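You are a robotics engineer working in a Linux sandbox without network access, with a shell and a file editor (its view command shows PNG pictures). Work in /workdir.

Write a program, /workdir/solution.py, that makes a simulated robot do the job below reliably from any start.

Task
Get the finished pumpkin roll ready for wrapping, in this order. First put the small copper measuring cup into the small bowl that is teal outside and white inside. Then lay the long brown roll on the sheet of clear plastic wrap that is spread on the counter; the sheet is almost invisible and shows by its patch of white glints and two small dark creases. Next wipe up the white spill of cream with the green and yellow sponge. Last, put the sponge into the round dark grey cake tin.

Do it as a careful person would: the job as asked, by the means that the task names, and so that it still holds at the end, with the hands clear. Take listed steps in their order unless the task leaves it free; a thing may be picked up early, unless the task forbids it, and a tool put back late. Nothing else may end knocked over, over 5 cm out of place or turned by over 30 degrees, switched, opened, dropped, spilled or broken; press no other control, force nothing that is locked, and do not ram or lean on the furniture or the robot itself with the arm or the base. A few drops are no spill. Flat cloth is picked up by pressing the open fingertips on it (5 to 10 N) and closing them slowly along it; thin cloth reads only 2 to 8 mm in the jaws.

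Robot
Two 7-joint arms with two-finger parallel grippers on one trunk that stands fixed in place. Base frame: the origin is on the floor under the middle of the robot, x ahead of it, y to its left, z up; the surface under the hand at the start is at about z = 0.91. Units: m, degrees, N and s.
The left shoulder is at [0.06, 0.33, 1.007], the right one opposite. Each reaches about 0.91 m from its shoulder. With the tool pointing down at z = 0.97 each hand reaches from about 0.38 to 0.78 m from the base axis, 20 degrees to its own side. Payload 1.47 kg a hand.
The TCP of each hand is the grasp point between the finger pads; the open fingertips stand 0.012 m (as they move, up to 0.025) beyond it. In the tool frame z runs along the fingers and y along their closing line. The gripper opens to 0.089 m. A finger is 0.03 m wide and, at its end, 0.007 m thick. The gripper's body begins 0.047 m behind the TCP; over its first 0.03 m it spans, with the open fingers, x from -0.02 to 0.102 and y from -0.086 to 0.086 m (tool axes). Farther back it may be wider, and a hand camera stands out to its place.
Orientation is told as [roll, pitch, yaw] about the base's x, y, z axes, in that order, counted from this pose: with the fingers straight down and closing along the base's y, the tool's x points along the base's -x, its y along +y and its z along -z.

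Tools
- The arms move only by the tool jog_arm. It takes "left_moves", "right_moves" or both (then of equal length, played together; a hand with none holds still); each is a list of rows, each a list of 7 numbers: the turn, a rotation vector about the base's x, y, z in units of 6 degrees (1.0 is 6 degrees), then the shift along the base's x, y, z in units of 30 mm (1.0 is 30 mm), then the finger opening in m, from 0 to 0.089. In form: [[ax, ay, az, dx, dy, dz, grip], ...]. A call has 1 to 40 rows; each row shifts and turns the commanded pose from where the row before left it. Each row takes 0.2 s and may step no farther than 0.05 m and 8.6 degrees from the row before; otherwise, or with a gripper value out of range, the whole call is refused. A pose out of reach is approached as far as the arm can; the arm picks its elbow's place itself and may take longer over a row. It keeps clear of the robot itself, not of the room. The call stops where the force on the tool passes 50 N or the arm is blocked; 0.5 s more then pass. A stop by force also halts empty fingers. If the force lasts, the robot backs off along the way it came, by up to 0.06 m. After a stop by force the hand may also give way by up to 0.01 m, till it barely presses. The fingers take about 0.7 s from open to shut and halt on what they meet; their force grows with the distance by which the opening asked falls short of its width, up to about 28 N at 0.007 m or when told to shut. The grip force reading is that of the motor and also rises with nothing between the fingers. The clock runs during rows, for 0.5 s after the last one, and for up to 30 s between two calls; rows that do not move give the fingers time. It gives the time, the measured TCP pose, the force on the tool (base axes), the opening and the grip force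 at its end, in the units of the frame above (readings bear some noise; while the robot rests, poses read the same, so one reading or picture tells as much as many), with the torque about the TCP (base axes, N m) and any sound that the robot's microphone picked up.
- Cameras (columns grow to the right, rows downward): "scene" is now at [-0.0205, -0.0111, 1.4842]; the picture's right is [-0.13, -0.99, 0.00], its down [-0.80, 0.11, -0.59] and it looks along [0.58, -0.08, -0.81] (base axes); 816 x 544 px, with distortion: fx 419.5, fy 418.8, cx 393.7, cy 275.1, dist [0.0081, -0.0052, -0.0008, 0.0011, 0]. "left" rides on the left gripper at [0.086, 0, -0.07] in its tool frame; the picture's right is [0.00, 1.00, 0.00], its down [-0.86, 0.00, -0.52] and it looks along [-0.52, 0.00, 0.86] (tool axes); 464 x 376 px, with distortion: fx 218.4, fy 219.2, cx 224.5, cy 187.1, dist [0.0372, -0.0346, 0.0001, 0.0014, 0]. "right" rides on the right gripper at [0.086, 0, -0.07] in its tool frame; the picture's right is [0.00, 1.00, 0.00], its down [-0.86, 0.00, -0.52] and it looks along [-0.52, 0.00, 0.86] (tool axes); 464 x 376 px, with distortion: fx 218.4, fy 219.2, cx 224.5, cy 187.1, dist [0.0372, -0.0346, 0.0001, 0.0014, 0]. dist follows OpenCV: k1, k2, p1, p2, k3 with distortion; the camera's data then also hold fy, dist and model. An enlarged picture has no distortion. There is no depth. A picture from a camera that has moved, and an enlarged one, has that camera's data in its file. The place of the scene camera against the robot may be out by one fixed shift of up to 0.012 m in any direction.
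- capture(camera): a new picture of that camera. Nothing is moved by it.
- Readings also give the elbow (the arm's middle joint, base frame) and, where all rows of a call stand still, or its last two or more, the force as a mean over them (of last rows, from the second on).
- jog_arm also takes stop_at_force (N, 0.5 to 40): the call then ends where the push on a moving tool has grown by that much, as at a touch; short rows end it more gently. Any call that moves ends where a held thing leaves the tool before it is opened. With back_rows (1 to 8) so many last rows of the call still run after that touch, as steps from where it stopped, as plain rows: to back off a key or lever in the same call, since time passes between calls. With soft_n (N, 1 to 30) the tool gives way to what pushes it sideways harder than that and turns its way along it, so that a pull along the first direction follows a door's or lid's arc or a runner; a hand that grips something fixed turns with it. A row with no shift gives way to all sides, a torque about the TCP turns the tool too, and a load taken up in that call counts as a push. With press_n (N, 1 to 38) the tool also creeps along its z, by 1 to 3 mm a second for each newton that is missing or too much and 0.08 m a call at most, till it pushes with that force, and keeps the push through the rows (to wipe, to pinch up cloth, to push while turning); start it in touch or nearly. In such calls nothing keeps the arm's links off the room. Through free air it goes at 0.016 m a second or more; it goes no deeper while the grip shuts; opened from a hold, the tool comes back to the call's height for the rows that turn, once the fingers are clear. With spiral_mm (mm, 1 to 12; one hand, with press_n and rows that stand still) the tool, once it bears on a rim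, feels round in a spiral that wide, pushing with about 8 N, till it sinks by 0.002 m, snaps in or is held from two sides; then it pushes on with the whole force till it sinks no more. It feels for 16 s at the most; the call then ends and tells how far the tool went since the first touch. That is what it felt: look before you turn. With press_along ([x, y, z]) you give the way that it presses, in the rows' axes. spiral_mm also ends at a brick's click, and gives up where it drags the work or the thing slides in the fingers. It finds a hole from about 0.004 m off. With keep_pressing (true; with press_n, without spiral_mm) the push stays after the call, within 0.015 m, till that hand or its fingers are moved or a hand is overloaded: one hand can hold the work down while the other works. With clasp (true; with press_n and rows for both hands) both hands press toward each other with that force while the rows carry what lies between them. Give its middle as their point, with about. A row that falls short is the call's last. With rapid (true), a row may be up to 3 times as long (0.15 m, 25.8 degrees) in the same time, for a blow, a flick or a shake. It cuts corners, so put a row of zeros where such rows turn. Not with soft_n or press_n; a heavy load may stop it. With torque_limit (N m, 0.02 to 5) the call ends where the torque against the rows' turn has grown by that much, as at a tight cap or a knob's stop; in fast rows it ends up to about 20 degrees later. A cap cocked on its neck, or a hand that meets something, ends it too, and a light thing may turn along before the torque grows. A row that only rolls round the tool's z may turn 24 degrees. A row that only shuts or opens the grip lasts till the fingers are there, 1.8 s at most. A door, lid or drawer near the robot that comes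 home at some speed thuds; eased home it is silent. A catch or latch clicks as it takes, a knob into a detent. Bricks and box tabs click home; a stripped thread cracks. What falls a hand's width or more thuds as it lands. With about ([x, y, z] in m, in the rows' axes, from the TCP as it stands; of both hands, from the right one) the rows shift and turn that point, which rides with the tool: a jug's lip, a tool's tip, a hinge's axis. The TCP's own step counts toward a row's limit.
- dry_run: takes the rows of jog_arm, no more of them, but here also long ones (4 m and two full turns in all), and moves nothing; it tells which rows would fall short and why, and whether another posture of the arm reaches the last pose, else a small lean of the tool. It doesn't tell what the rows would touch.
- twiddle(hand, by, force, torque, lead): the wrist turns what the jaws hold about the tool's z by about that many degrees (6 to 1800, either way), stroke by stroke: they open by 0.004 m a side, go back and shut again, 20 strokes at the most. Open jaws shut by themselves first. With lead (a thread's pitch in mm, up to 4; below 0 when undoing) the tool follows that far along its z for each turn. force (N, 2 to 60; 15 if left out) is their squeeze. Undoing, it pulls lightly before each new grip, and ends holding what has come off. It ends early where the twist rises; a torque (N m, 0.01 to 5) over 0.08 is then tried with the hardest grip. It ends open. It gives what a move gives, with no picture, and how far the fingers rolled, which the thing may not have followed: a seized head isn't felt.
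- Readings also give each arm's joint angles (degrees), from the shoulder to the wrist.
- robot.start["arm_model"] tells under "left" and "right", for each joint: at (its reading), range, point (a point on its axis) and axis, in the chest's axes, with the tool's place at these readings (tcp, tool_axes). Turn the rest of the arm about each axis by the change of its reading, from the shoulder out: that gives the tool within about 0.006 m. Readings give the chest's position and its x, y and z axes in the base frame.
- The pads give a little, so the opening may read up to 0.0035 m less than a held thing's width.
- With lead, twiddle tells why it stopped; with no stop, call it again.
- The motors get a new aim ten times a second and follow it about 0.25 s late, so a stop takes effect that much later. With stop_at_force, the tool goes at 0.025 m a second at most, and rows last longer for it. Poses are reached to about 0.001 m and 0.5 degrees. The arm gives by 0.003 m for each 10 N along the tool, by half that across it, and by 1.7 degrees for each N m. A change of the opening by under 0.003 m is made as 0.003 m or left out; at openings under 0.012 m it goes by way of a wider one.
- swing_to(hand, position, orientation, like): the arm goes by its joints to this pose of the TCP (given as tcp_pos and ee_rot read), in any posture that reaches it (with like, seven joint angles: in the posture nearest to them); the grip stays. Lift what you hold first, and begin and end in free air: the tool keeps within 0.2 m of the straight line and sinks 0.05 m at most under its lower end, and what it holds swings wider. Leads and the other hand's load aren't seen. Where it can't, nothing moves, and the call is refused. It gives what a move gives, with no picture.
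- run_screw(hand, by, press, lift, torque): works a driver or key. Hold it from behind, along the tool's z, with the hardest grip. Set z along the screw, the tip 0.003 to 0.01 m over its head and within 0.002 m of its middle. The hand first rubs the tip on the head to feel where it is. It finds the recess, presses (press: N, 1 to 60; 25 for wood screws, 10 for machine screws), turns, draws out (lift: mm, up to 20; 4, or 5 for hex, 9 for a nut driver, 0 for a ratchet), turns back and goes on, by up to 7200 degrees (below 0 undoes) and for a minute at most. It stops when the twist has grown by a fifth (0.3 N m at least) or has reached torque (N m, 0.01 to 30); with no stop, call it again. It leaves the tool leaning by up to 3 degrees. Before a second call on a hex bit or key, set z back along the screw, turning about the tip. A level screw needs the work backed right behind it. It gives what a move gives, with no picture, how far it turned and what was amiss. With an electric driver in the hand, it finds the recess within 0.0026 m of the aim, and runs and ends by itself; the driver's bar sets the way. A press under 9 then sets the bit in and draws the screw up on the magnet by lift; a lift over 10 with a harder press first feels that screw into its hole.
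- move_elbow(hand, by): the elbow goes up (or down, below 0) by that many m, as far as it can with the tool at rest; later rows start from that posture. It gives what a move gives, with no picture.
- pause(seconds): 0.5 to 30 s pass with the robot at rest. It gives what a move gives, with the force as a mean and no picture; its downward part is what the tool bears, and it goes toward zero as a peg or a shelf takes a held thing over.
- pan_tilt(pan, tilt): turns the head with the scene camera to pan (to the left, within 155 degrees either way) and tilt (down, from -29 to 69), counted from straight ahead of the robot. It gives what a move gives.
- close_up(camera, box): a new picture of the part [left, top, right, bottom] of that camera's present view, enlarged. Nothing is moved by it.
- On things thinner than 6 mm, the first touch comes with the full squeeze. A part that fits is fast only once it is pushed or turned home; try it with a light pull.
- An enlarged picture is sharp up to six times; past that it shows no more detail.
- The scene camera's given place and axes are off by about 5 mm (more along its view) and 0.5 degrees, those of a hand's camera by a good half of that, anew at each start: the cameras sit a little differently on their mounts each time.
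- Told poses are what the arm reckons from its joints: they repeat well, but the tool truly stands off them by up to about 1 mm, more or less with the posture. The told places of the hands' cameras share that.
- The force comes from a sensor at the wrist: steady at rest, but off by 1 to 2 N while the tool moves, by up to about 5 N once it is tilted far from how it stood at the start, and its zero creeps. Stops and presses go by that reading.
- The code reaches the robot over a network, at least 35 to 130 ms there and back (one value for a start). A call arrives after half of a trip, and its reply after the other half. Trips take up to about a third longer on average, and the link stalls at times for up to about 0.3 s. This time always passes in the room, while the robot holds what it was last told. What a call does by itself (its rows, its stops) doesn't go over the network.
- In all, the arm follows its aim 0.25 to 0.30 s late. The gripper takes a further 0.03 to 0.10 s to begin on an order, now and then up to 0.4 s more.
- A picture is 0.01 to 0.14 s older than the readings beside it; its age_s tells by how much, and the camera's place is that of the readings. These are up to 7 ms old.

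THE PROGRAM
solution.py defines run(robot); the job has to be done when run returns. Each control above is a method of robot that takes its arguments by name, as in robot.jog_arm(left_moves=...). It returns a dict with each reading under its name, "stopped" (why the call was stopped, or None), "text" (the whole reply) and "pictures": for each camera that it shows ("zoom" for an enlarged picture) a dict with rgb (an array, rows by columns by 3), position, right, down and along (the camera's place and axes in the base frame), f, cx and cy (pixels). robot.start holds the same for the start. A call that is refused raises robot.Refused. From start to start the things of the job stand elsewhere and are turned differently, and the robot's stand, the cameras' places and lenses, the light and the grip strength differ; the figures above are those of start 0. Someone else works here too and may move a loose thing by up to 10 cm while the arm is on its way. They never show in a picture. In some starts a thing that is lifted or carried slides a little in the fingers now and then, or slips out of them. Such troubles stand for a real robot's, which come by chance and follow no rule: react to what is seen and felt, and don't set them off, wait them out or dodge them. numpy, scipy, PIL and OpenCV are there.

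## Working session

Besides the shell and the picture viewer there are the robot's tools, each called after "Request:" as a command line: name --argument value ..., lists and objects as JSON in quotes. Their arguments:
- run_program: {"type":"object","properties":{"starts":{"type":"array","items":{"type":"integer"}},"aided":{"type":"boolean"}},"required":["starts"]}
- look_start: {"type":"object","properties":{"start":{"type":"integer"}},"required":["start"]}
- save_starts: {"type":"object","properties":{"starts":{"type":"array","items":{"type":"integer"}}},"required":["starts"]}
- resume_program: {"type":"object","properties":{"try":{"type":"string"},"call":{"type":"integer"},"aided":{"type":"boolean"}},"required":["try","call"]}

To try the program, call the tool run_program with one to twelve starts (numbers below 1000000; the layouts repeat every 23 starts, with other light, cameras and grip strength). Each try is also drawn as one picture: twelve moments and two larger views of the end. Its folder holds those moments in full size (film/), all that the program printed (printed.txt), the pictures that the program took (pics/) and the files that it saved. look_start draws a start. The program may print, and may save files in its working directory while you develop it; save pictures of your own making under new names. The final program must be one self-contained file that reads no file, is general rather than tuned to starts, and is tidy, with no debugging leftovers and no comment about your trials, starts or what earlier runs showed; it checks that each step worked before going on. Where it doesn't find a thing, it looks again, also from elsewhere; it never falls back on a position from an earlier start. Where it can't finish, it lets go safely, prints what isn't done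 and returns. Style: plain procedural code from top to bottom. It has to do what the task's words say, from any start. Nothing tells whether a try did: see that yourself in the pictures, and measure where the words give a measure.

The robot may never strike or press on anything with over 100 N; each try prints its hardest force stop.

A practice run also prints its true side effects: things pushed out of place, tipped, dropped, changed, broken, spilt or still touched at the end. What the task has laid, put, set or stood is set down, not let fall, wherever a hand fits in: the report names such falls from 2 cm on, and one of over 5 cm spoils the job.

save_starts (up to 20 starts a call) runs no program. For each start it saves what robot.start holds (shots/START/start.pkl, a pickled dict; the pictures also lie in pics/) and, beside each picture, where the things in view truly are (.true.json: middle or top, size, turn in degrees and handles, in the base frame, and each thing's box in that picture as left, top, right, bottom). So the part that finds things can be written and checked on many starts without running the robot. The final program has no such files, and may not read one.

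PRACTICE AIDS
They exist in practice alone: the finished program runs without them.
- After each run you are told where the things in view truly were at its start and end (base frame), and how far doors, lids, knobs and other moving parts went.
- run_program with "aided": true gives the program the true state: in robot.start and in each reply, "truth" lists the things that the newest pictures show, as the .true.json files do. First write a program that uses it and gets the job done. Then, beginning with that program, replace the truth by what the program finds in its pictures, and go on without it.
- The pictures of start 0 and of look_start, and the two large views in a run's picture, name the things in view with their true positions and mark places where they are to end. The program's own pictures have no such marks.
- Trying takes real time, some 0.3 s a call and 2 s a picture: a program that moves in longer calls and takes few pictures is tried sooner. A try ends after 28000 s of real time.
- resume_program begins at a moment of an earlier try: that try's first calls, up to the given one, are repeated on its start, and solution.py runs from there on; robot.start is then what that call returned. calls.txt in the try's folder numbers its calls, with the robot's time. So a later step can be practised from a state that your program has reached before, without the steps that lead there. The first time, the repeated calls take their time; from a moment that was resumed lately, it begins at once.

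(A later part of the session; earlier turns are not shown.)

View /workdir/dev/m0.jpg

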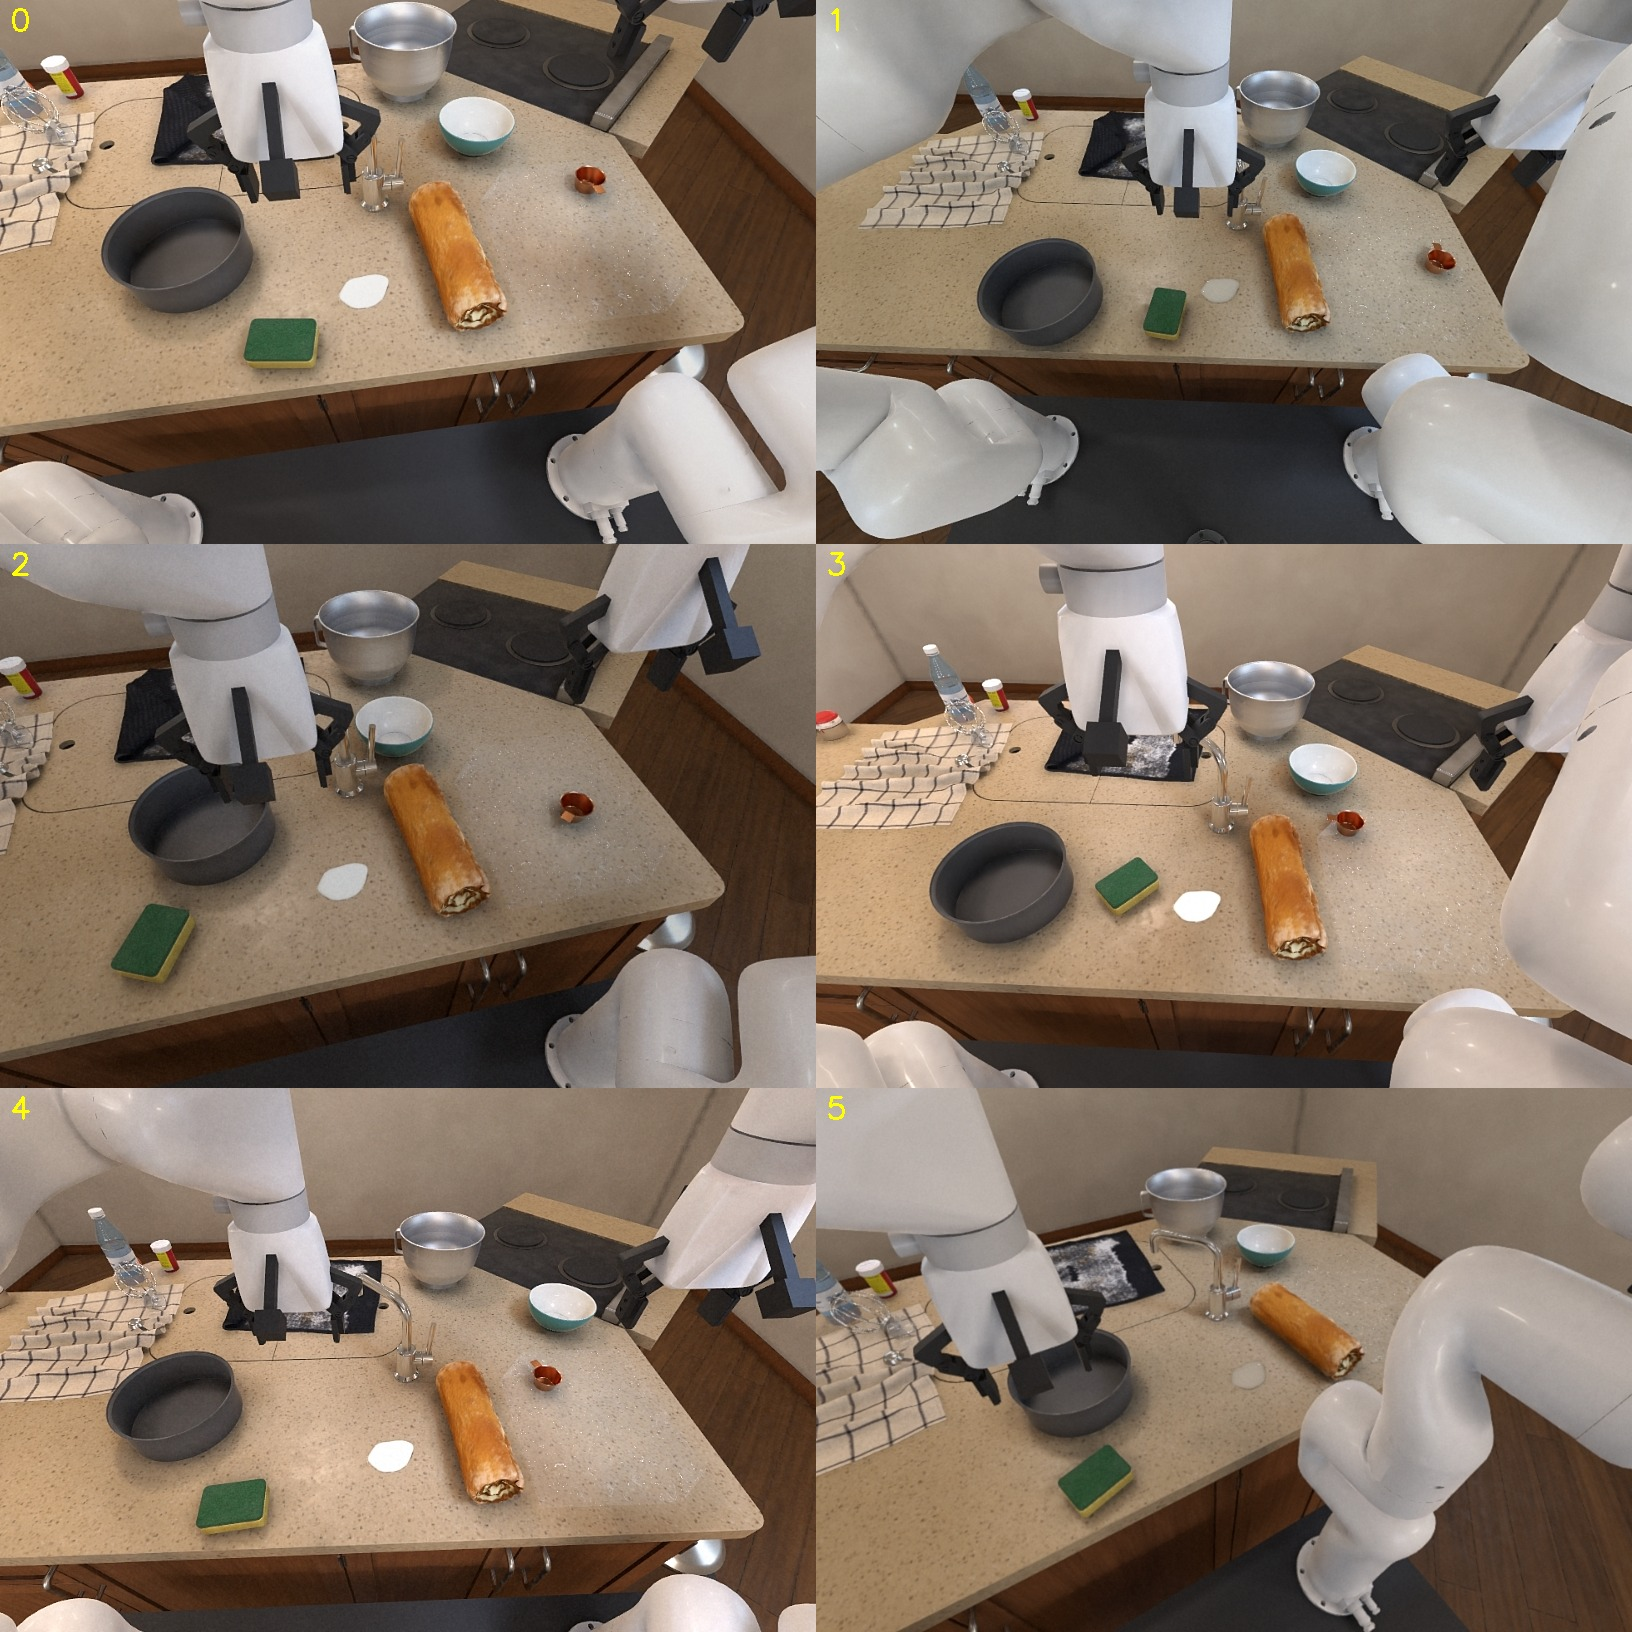

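View /workdir/dev/m1.jpg

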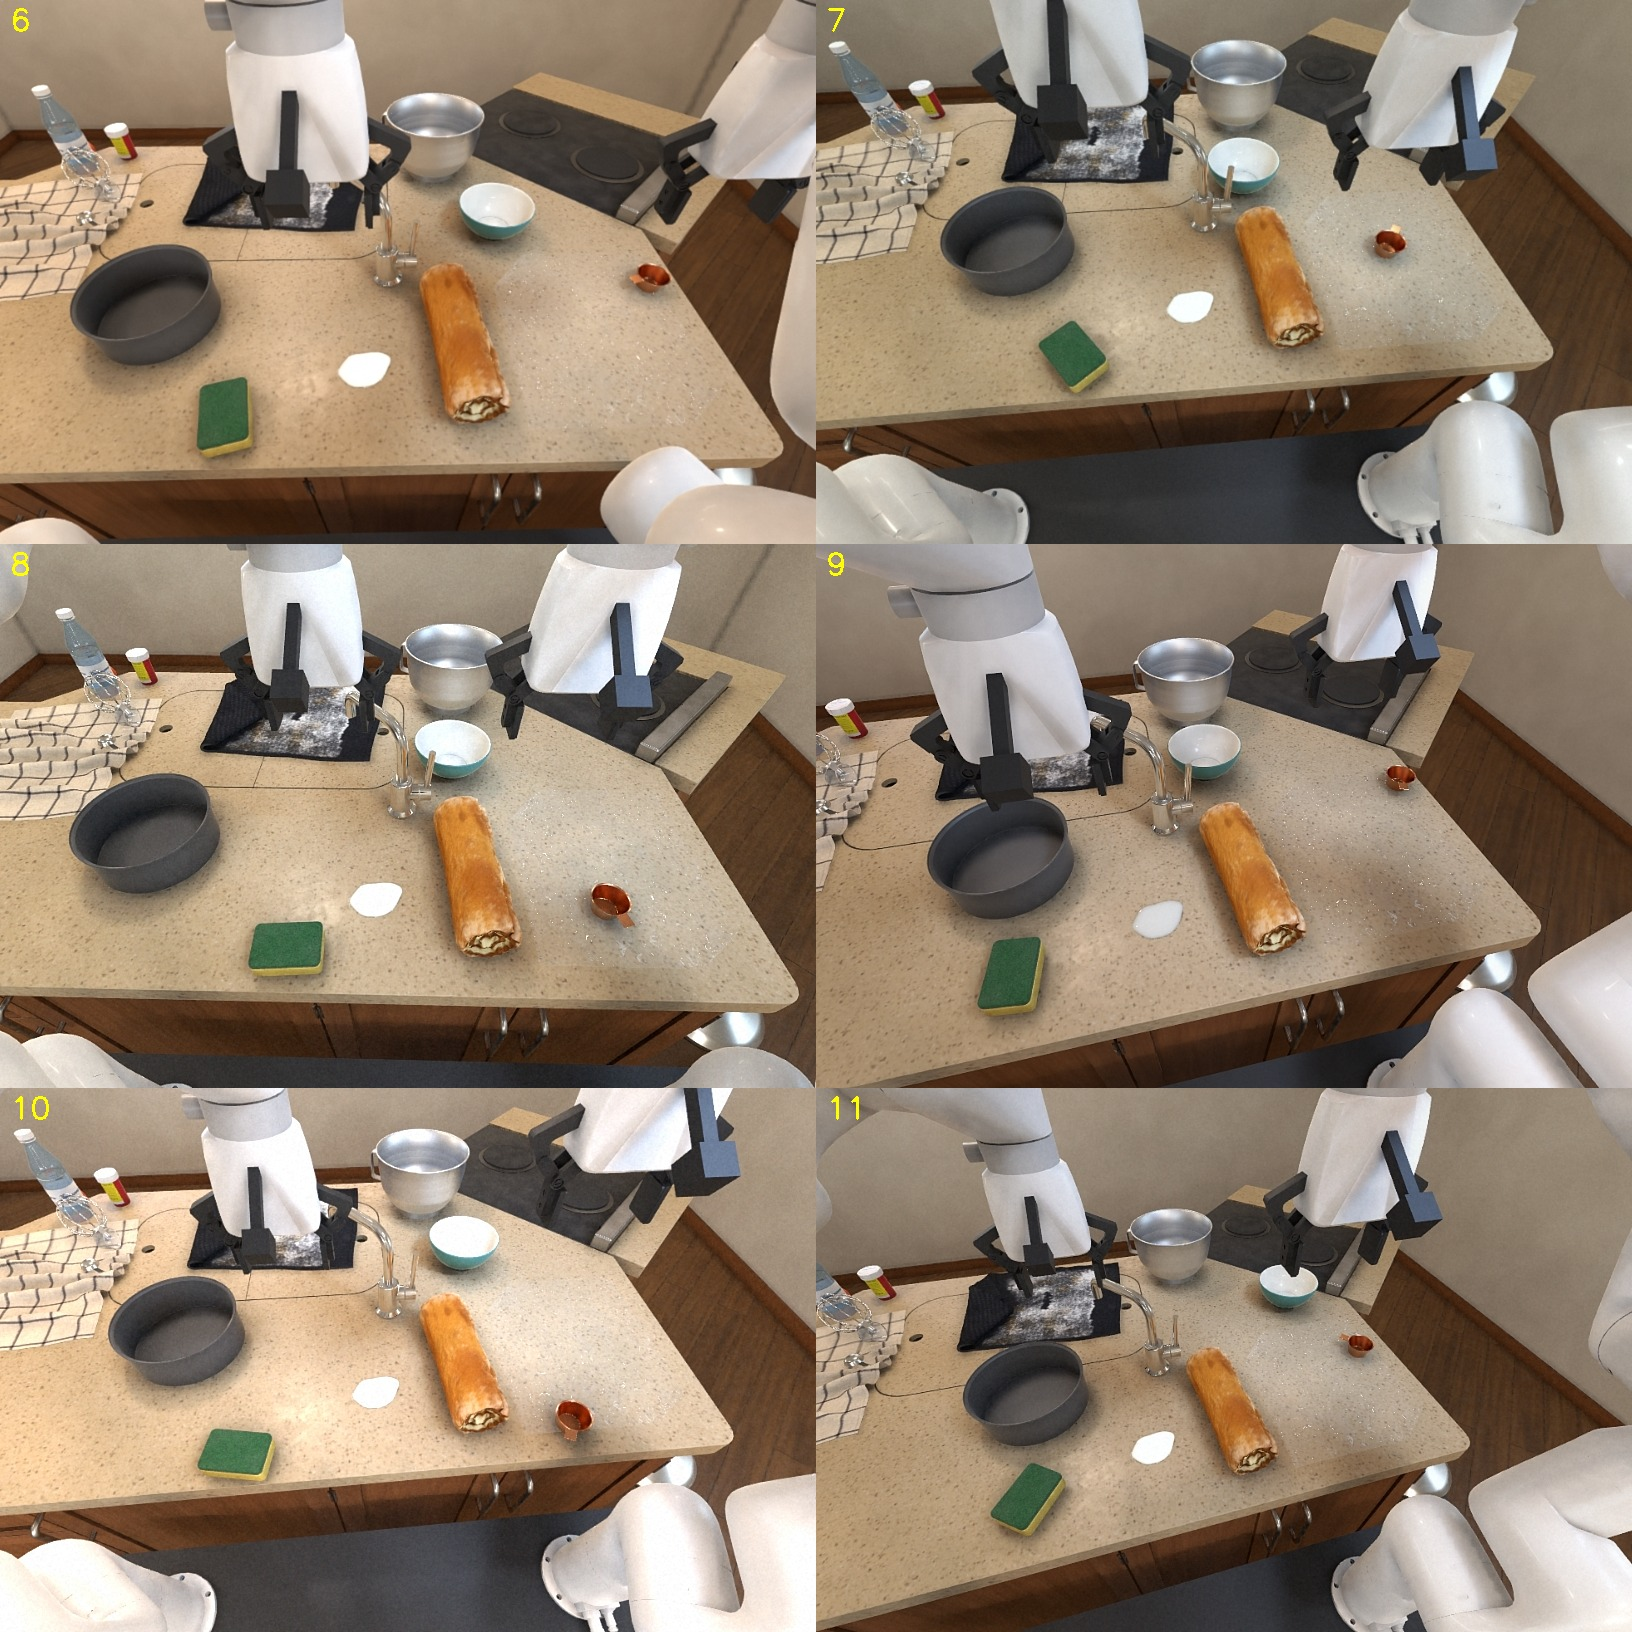

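View /workdir/dev/m2.jpg

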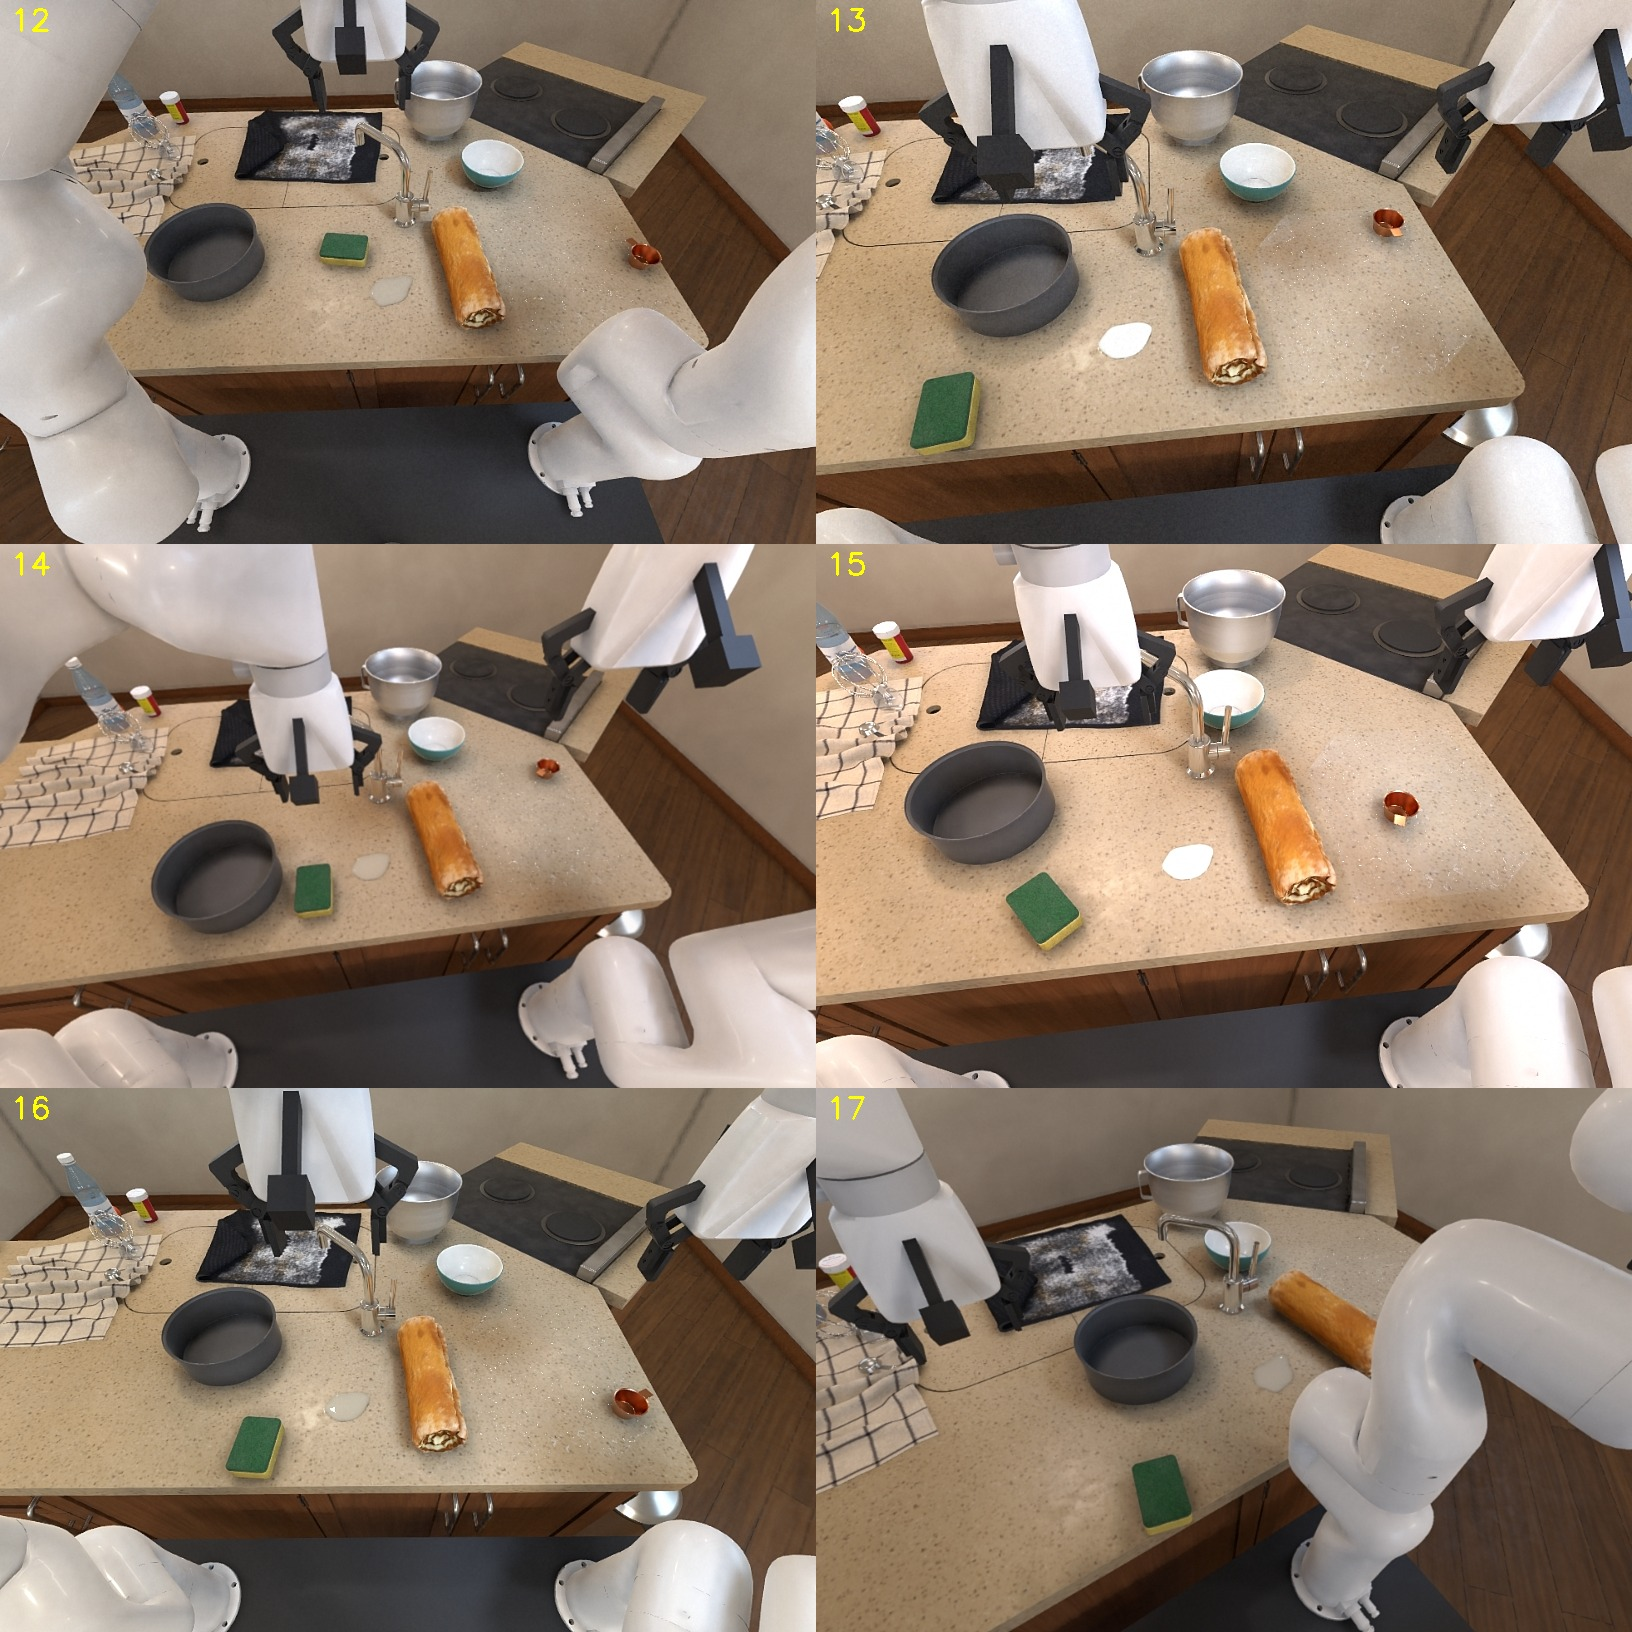

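View /workdir/dev/m3.jpg

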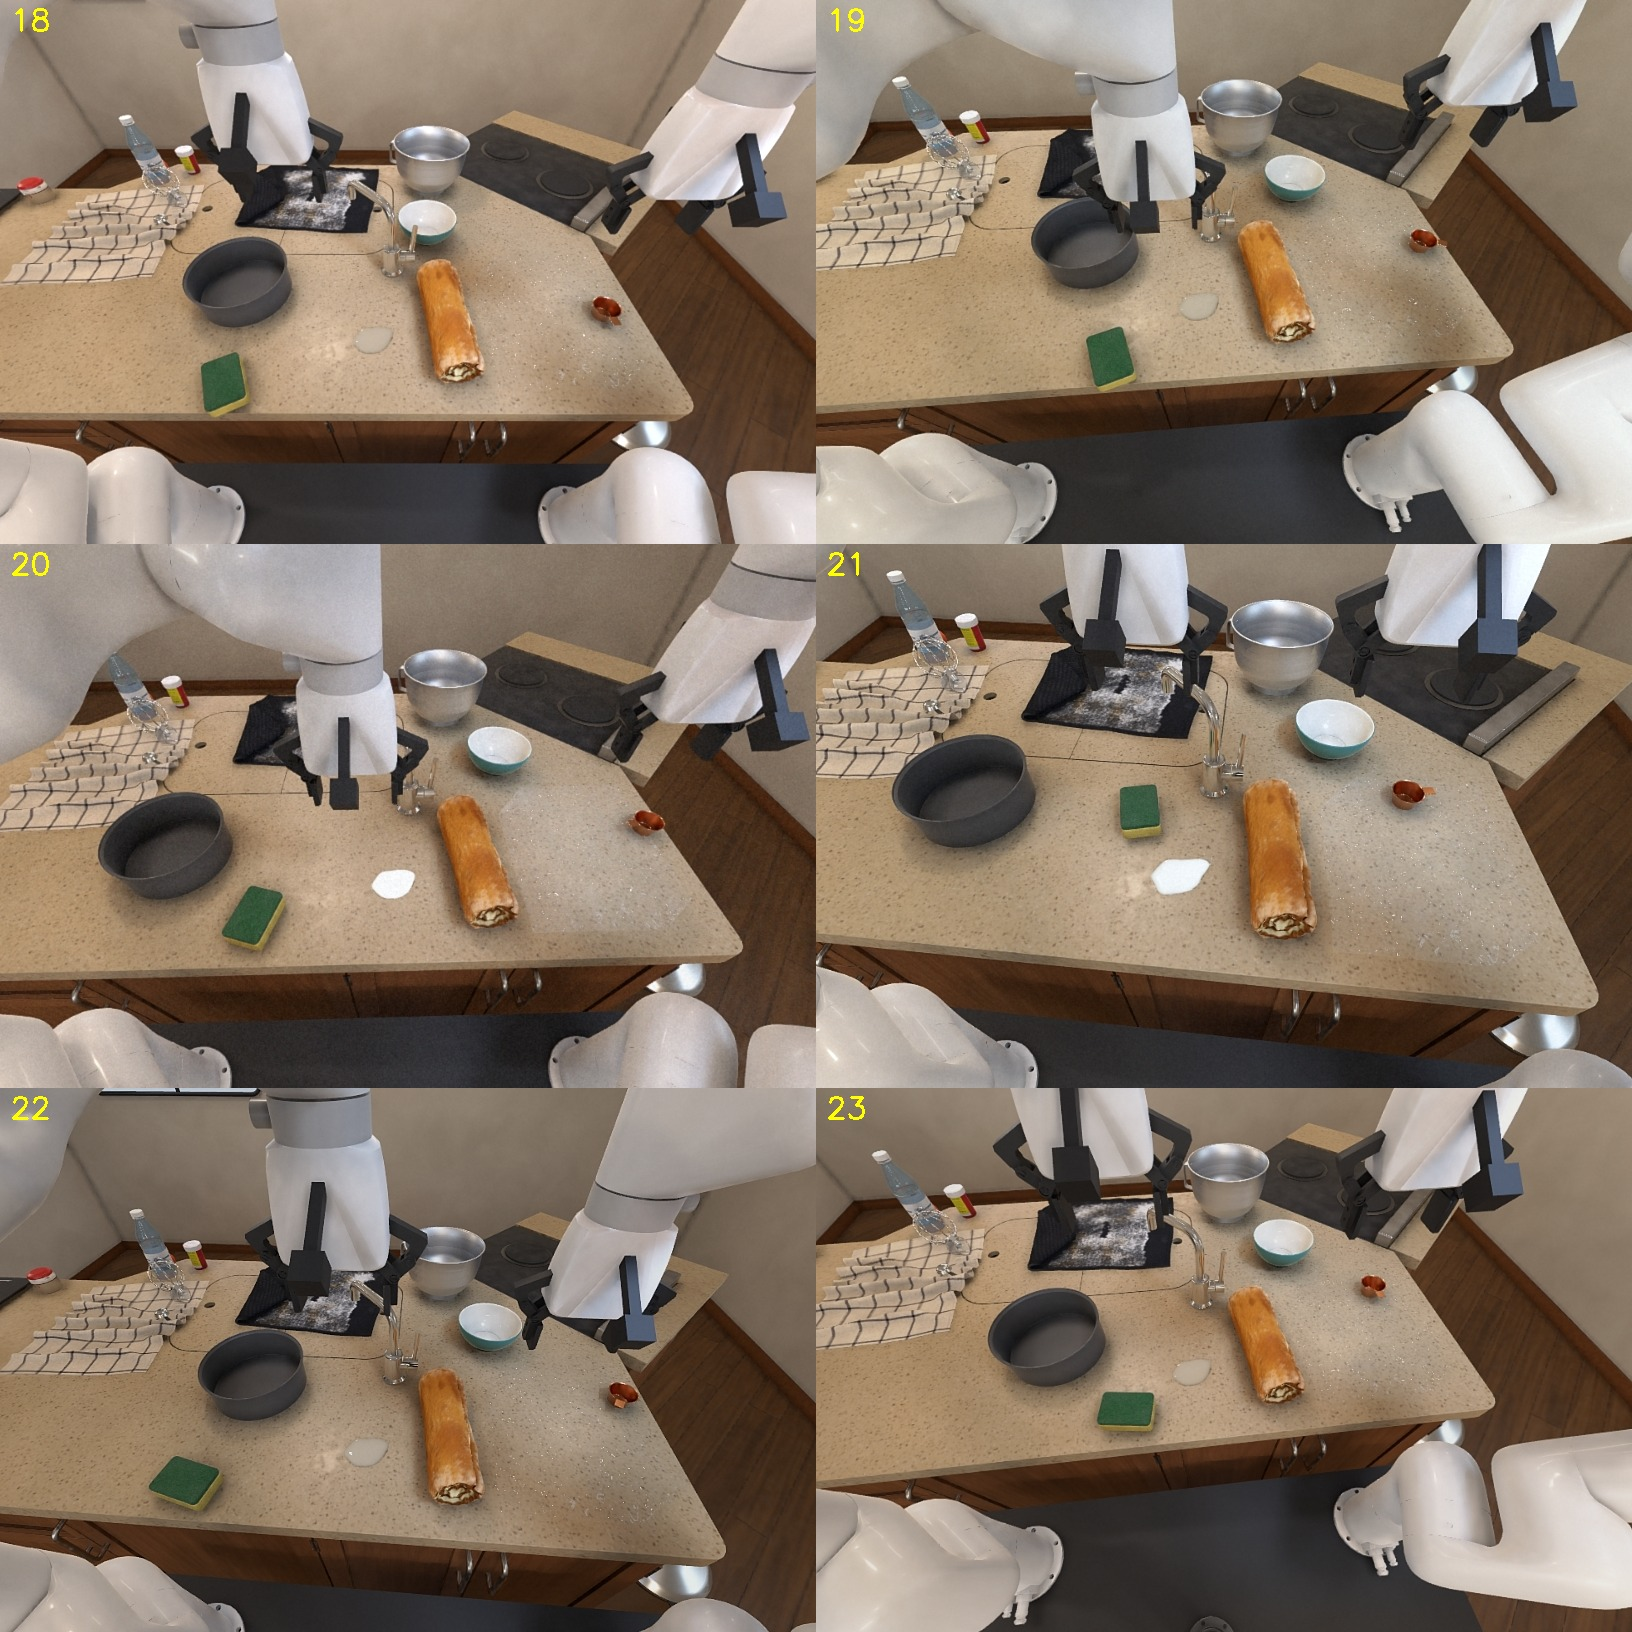

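```bash
cd /workdir; cat > dev/base.py <<'E'
import numpy as np, cv2, pickle, json
from scipy.spatial.transform import Rotation as Rot
R0=np.diag([-1.,1,-1])
S={}
def upd(r):
    for k,v in r.items():
        if k not in('pictures','text'): S[k]=v
    return r
def pose(h):
    return np.array(S[h+'_tcp_pos']), Rot.from_euler('xyz',S[h+'_ee_rot'],degrees=True).as_matrix()@R0
def ori(yaw=0,pitch=0,roll=0):
    return Rot.from_euler('xyz',[roll,pitch,yaw],degrees=True).as_matrix()@R0
G={'left':.089,'right':.089}
def rows(h,p,R,g=None,step=.04,n=None):
    p0,Rr=pose(h)
    if g is not None: G[h]=g
    rv=np.degrees(Rot.from_matrix(R@Rr.T).as_rotvec()); d=np.array(p)-p0
    if n is None: n=max(1,int(np.ceil(max(np.linalg.norm(d)/step,np.linalg.norm(rv)/8))))
    return [[float(v) for v in list(rv/6/n)+list(d/.03/n)+[G[h]]]]*n
def go(robot,h,p,R,g=None,step=.04,n=None,**kw):
    r=upd(robot.jog_arm(**{h+'_moves':rows(h,p,R,g,step,n)},**kw))
    return r
def show(tag,h,r):
    print(tag,'t',r['time'],r[h+'_tcp_pos'],r[h+'_ee_rot'],'F',r[h+'_wrist_force'],'T',r[h+'_wrist_torque'],'w',r[h+'_grip_width'],r[h+'_grasp_force'],r['stopped'])
E
cat dev/base.py > solution.py; cat >> solution.py <<'E'
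def run(robot):
    upd(robot.start)
    print([m for m in dir(robot) if not m.startswith('_')])
    print(robot.start['truth'])
    r=go(robot,'left',[.3,.4,1.25],ori())
    print(r['text']); print(r.keys(), r['pictures'].keys())
    r=go(robot,'right',[.35,-.40,1.25],ori())
    r=robot.close_up(camera='right',box=[100,40,330,226]); print(r['text']); print({k:(v if k!='rgb' else v.shape) for k,v in r['pictures']['zoom'].items()})
    r=robot.close_up(camera='scene',box=[440,130,760,343]); print({k:(v if k!='rgb' else v.shape) for k,v in r['pictures']['zoom'].items()})
    r=go(robot,'right',[.37,-.16,1.15],ori())
    r=robot.close_up(camera='right',box=[100,40,330,226])
    r=go(robot,'right',[.37,-.16,1.25],ori())
    for p in ([.73,-.62,1.0],[.25,-.317,.93],[.24,-.133,.93],[.68,-.115,.95]):
        r=robot.dry_run(right_moves=rows('right',p,ori(),n=3)); print(p,r.keys(),r['text'])
    r=robot.pan_tilt(pan=-40,tilt=55); print(r.keys(),r['pictures'].keys())
    r=robot.capture(camera='scene'); print(r.keys(),r['text'])
    r=robot.pause(seconds=.5); print(r.keys())
E
```

```text
(no output)
```

Request:
run_program --starts '[0]' --aided true

```text
start 0: the program ran to its end; ended at 11 s after 14 calls; force stops 0; side effects: sponge was laid on the spill, not wiped over it; picture: runs/003_start0/film.png
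truly, at the start (base frame, m): copper measuring cup middle [0.52, -0.457, 0.925], turned -178.0 degrees; cereal bowl middle [0.68, -0.27, 0.944], turned -90.0 degrees; pumpkin roll middle [0.38, -0.161, 0.946]; plastic wrap sheet middle [0.425, -0.396, 0.91], its own corners [[0.245, -0.245, 0.91], [0.312, -0.495, 0.91], [0.605, -0.545, 0.91], [0.536, -0.327, 0.91]], 96% lying open; sponge middle [0.264, 0.113, 0.926]; cake tin middle [0.444, 0.269, 0.947], turned 86.0 degrees; tap lever middle [0.545, -0.093, 0.967], turned to 0.0 degrees (shut 0.0, open 55.0)
truly, at the end (base frame, m): copper measuring cup middle [0.52, -0.457, 0.925], turned -178.0 degrees; cereal bowl middle [0.68, -0.27, 0.944], turned -90.0 degrees; pumpkin roll middle [0.38, -0.161, 0.946]; plastic wrap sheet middle [0.425, -0.396, 0.91], its own corners [[0.245, -0.245, 0.91], [0.312, -0.495, 0.91], [0.605, -0.545, 0.91], [0.536, -0.327, 0.91]], 96% lying open; sponge middle [0.264, 0.113, 0.926]; cake tin middle [0.444, 0.269, 0.947], turned 86.0 degrees; tap lever middle [0.545, -0.093, 0.967], turned to 0.0 degrees (shut 0.0, open 55.0)
truly, parts that move: tap lever turns from 0 (shut) to 55 (open) degrees: 0 at the start, 0 to 0 on the way, 0 at the end
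ht_tcp_pos', 'right_ee_rot', 'right_wrist_force', 'right_wrist_torque', 'right_grip_width', 'right_grasp_force', 'right_joint angles', 'right_elbow', "left joints allow a turn about the tool's z of", 'chest position', 'chest axes', 'head pan, tilt', 'truth', 'pictures']) dict_keys([])
2.03 times; it has an f, cx and cy of its own
{'position': array([ 0.2623, -0.3995,  1.3194]), 'right': array([0.0023, 1.    , 0.004 ]), 'down': array([ 0.8553, -0.004 ,  0.5182]), 'along': array([ 0.5182,  0.0023, -0.8553]), 'f': 443.6, 'cx': 251.6, 'cy': 298.7, 'age_s': 0.022, 'rgb': (380, 464, 3)}
{'position': array([-0.0205, -0.0111,  1.4842]), 'right': array([-0.1346, -0.9909,  0.    ]), 'down': array([-0.8021,  0.1089, -0.5871]), 'along': array([ 0.5818, -0.079 , -0.8095]), 'f': 1067.0, 'cx': -114.0, 'cy': 368.8, 'age_s': 0.032, 'rgb': (542, 816, 3)}
[0.73, -0.62, 1.0] dict_keys(['stopped', 'text', 'right hand would fall short', 'truth', 'pictures']) right hand would fall short: row 3 (row 3: joint 7 at its end (1 is at the shoulder); short by 0.117 m and 0.0 degrees; no clear posture reaches the last pose from here; it does with the tool turned by [0.0, -30.0, 0.0] degrees about the base axes)
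[0.25, -0.317, 0.93] dict_keys(['stopped', 'text', 'every row is in reach', 'truth', 'pictures']) every row is in reach
[0.24, -0.133, 0.93] dict_keys(['stopped', 'text', 'every row is in reach', 'truth', 'pictures']) every row is in reach
[0.68, -0.115, 0.95] dict_keys(['stopped', 'text', 'every row is in reach', 'truth', 'pictures']) every row is in reach
dict_keys(['stopped', 'text', 'time', 'left_tcp_pos', 'left_ee_rot', 'left_wrist_force', 'left_wrist_torque', 'left_grip_width', 'left_grasp_force', 'left_joint angles', 'left_elbow', 'right_tcp_pos', 'right_ee_rot', 'right_wrist_force', 'right_wrist_torque', 'right_grip_width', 'right_grasp_force', 'right_joint angles', 'right_elbow', 'chest position', 'chest axes', 'head pan, tilt', 'truth', 'pictures']) dict_keys([])
dict_keys(['stopped', 'text', 'taken', 'truth', 'pictures']) taken
dict_keys(['stopped', 'text', 'time', 'left_tcp_pos', 'left_ee_rot', 'left_wrist_force', 'left_mean force', 'left_wrist_torque', 'left_grip_width', 'left_grasp_force', 'left_joint angles', 'left_elbow', 'right_tcp_pos', 'right_ee_rot', 'right_wrist_force', 'right_mean force', 'right_wrist_torque', 'right_grip_width', 'right_grasp_force', 'right_joint angles', 'right_elbow', 'chest position', 'chest axes', 'head pan, tilt', 'truth', 'pictures'])
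```

```bash
cd /workdir; ls -R runs/003_start0 | head -60; cat runs/003_start0/calls.txt | cut -c1-200; cut -c1-400 runs/003_start0/printed.txt | head -30
```

```text
runs/003_start0:
calls.txt
film
film.png
pics
printed.txt
solution.py

runs/003_start0/film:
00_0s.png
01_0s.png
02_7s.png
03_7s.png
04_7s.png
05_7s.png
06_10s.png
07_10s.png
08_10s.png
09_10s.png
10_11s.png
11_11s.png

runs/003_start0/pics:
000_left.json
000_left.png
000_right.json
000_right.png
000_scene.json
000_scene.png
003_zoom.json
003_zoom.png
004_zoom.json
004_zoom.png
007_zoom.json
007_zoom.png
014_scene.json
014_scene.png
1 2.6 s jog_arm
2 3.8 s jog_arm
3 3.9 s close_up
4 3.9 s close_up
5 6.7 s jog_arm
6 6.8 s close_up
7 8.1 s jog_arm
8 8.2 s dry_run
9 8.2 s dry_run
10 8.3 s dry_run
11 8.4 s dry_run
12 9.8 s pan_tilt
13 9.9 s capture
14 10.9 s pause
['Refused', 'start']
[{'name': 'copper measuring cup', 'centre': [0.52, -0.457, 0.925], 'size': [0.074, 0.056, 0.03], 'yaw': -178.0, 'tilt': 0, 'foot_top_z': [0.91, 0.94]}, {'name': 'cereal bowl', 'centre': [0.68, -0.27, 0.944], 'size': [0.15, 0.148, 0.068], 'yaw': -90.0, 'tilt': 0, 'foot_top_z': [0.91, 0.978]}, {'name': 'pumpkin roll', 'centre': [0.38, -0.161, 0.946], 'corners': [[0.507, -0.19, 0.947], [0.497, -0.111
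time: 2.6
left_tcp_pos: [0.2999, 0.3998, 1.2494]
left_ee_rot: [0.0, 0.0, 0.3]
left_wrist_force: [-0.2, -1.0, 0.3]
left_wrist_torque: [0.13, -0.04, 0.0]
left_grip_width: 0.0887
left_grasp_force: 0.0
left_joint angles: [44.0, -40.0, -26.3, 95.6, -19.3, 119.9, -166.4]
left_elbow: [-0.0329, 0.4531, 1.2619]
right_tcp_pos: [0.3365, -0.3194, 1.2787]
right_ee_rot: [0.1, -0.1, -0.2]
right_wrist_force: [-0.3, 0.0, 0.1]
right_wrist_torque: [-0.01, -0.03, 0.0]
right_grip_width: 0.0887
right_grasp_force: 0.0
right_joint angles: [94.3, -43.2, -35.1, 81.7, -31.5, 131.1, -134.7]
right_elbow: [0.103, -0.4969, 1.2502]
left joints allow a turn about the tool's z of: [60.0, -360.0]
chest position: [0.0001, -0.0003, 1.0071]
chest axes: [[1.0, 0.0, -0.0001], [0.0, 1.0, 0.0002], [0.0001, -0.0002, 1.0]]
head pan, tilt: [-7.7, 54.0]
dict_keys(['stopped', 'text', 'time', 'left_tcp_pos', 'left_ee_rot', 'left_wrist_force', 'left_wrist_torque', 'left_grip_width', 'left_grasp_force', 'left_joint angles', 'left_elbow', 'right_tcp_pos', 'right_ee_rot', 'right_wrist_force', 'right_wrist_torque', 'right_grip_width', 'right_grasp_force', 'right_joint angles', 'right_elbow', "left joints allow a turn about the tool's z of", 'chest posit
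2.03 times; it has an f, cx and cy of its own
{'position': array([ 0.2623, -0.3995,  1.3194]), 'right': array([0.0023, 1.    , 0.004 ]), 'down': array([ 0.8553, -0.004 ,  0.5182]), 'along': array([ 0.5182,  0.0023, -0.8553]), 'f': 443.6, 'cx': 251.6, 'cy': 298.7, 'age_s': 0.022, 'rgb': (380, 464, 3)}
{'position': array([-0.0205, -0.0111,  1.4842]), 'right': array([-0.1346, -0.9909,  0.    ]), 'down': array([-0.8021,  0.1089, -0.5871]), 'along': array([ 0.5818, -0.079 , -0.8095]), 'f': 1067.0, 'cx': -114.0, 'cy': 368.8, 'age_s': 0.032, 'rgb': (542, 816, 3)}
[0.73, -0.62, 1.0] dict_keys(['stopped', 'text', 'right hand would fall short', 'truth', 'pictures']) right hand would fall short: row 3 (row 3: joint 7 at its end (1 is at the shoulder); short by 0.117 m and 0.0 degrees; no clear posture reaches the last pose from here; it does with the tool turned by [0.0, -30.0, 0.0] degrees about the base axes)
[0.25, -0.317, 0.93] dict_keys(['stopped', 'text', 'every row is in reach', 'truth', 'pictures']) every row is in reach
[0.24, -0.133, 0.93] dict_keys(['stopped', 'text', 'every row is in reach', 'truth', 'pictures']) every row is in reach
```

```bash
cd /workdir; python3 -c "
import cv2,numpy as np
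p='runs/003_start0/pics/'
a=cv2.imread(p+'004_zoom.png');b=cv2.imread(p+'003_zoom.png');c=cv2.imread(p+'007_zoom.png');d=cv2.imread(p+'014_scene.png')
W=np.zeros((1090,1280,3),np.uint8)
W[:542,:816]=a;W[:380,816:]=b;W[546:546+380,816:]=c;W[546:,:816]=d
cv2.imwrite('dev/v.png',W)"
```

```text
(no output)
```

View /workdir/dev/v.png

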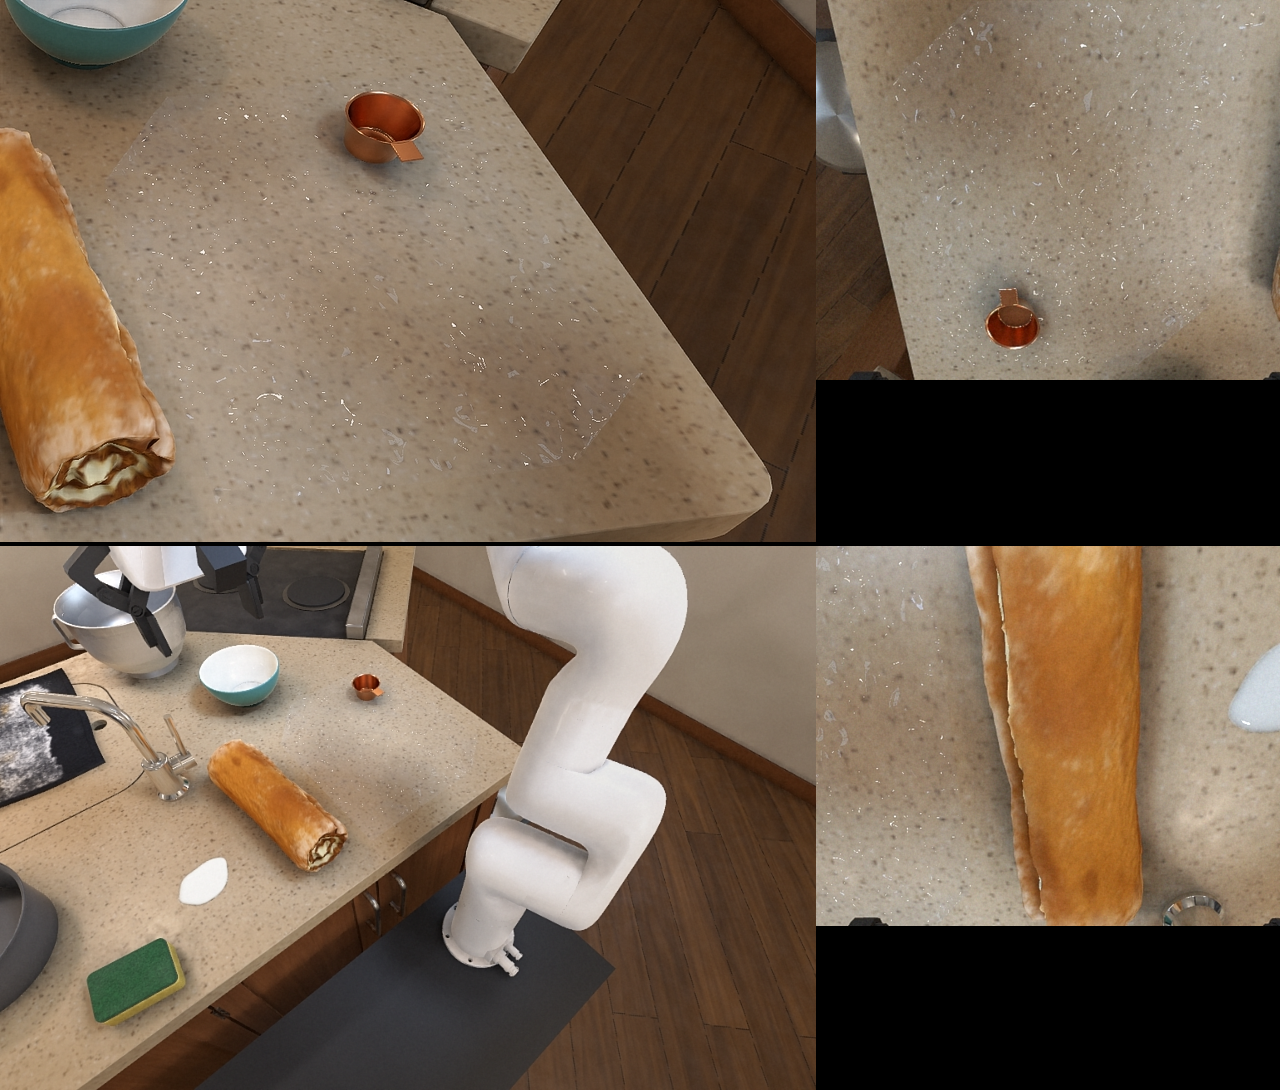

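```bash
cd /workdir; cat dev/base.py > solution.py; cat >> solution.py <<'E'
def run(robot):
    upd(robot.start)
    h='right'
    r=go(robot,'left',[.3,.4,1.25],ori(20))
    # fingertip length against the opening, on bare counter
    for g in (.089,.075,.06,.045):
        r=go(robot,'left',[.35,.05,1.1],ori(0),g=g)
        r=go(robot,'left',[.35,.07,.945],ori(0)); show('above','left',r)
        r=go(robot,'left',[.35,.07,.90],ori(0),step=.002,stop_at_force=3); show('touch %g'%g,'left',r)
        r=robot.pause(seconds=.5); upd(r); show('rest','left',r)
        r=go(robot,'left',[.35,.07,1.0],ori(0))
        robot.capture(camera='left')
    r=go(robot,'left',[.35,.07,1.2],ori(0))
    r=go(robot,'left',[.3,.4,1.25],ori(20))
    c=np.array([.52,-.457,0])
    r=go(robot,h,c+[0,0,1.05],ori(0),g=.08); show('hover',h,r); robot.capture(camera=h)
    r=go(robot,h,c+[0,0,.94],ori(0)); show('down',h,r); robot.capture(camera=h)
    r=go(robot,h,c+[0,0,.94],ori(0),g=.045); show('shut',h,r); robot.capture(camera=h)
    r=go(robot,h,c+[0,0,1.08],ori(0)); show('up',h,r); robot.capture(camera=h)
    b=np.array([.68,-.27,0])
    r=go(robot,h,b+[0,0,1.08],ori(0)); show('over',h,r); robot.capture(camera=h)
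    r=go(robot,h,b+[0,0,.97],ori(0)); show('in',h,r); robot.capture(camera=h)
    r=go(robot,h,b+[0,0,.93],ori(0),step=.002,stop_at_force=2); show('set',h,r); print(robot.capture(camera=h)['truth'])
    r=go(robot,h,pose(h)[0],ori(0),g=.064); show('open',h,r)
    r=go(robot,h,b+[0,0,1.1],ori(0)); show('up',h,r); robot.capture(camera=h)
    r=go(robot,h,[.38,-.3,1.15],ori(0),g=.089)
    c=np.array([.38,-.161,0]); R=ori(4.8)
    r=go(robot,h,c+[0,0,1.05],R); show('hover',h,r); robot.capture(camera=h)
    r=go(robot,h,c+[0,0,1.01],R)
    r=go(robot,h,c+[0,0,.95],R,step=.004,stop_at_force=4); show('down',h,r); robot.capture(camera=h)
    for g in (.084,.080,.077,.074,.071):
        r=go(robot,h,pose(h)[0],R,g=g,n=3); show('g %g'%g,h,r); print([t for t in robot.capture(camera=h)['truth'] if 'roll' in t['name']])
    for z in (.96,.97,.99,1.02):
        r=go(robot,h,c+[0,0,z],R,step=.005); r=upd(robot.pause(seconds=1)); show('z %g'%z,h,r); print([t for t in robot.capture(camera=h)['truth'] if 'roll' in t['name']])
    robot.capture(camera='scene')
    c=np.array([.425,-.396,0]); R=ori(-10)
    r=go(robot,h,c+[0,0,1.02],R,step=.02); show('over',h,r);robot.capture(camera=h)
    r=go(robot,h,c+[0,0,.945],R,step=.003,stop_at_force=5); show('set',h,r)
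    r=go(robot,h,pose(h)[0],R,g=.089,n=3); show('open',h,r)
    r=go(robot,h,c+[0,0,1.2],R,step=.02); show('up',h,r);robot.capture(camera=h)
E
cat > dev/sheet.py <<'E'
import sys,cv2,numpy as np,glob,os
# usage: sheet.py out cols width files...
out,cols,w=sys.argv[1],int(sys.argv[2]),int(sys.argv[3]); fs=sys.argv[4:]
ims=[]
for f in fs:
    im=cv2.imread(f); im=cv2.resize(im,(w,int(im.shape[0]*w/im.shape[1])),interpolation=cv2.INTER_AREA)
    t=f.split('/'); cv2.putText(im,(t[-3][-9:]+' ' if len(t)>3 else '')+t[-1][:-4],(3,14),0,.45,(0,255,255),1); ims.append(im)
H=max(i.shape[0] for i in ims); n=-(-len(ims)//cols)
W=np.zeros((n*H,cols*w,3),np.uint8)
for k,i in enumerate(ims): W[k//cols*H:k//cols*H+i.shape[0],k%cols*w:k%cols*w+w]=i
cv2.imwrite(out,W,[1,90] if out.endswith('jpg') else [])
E
```

```text
(no output)
```

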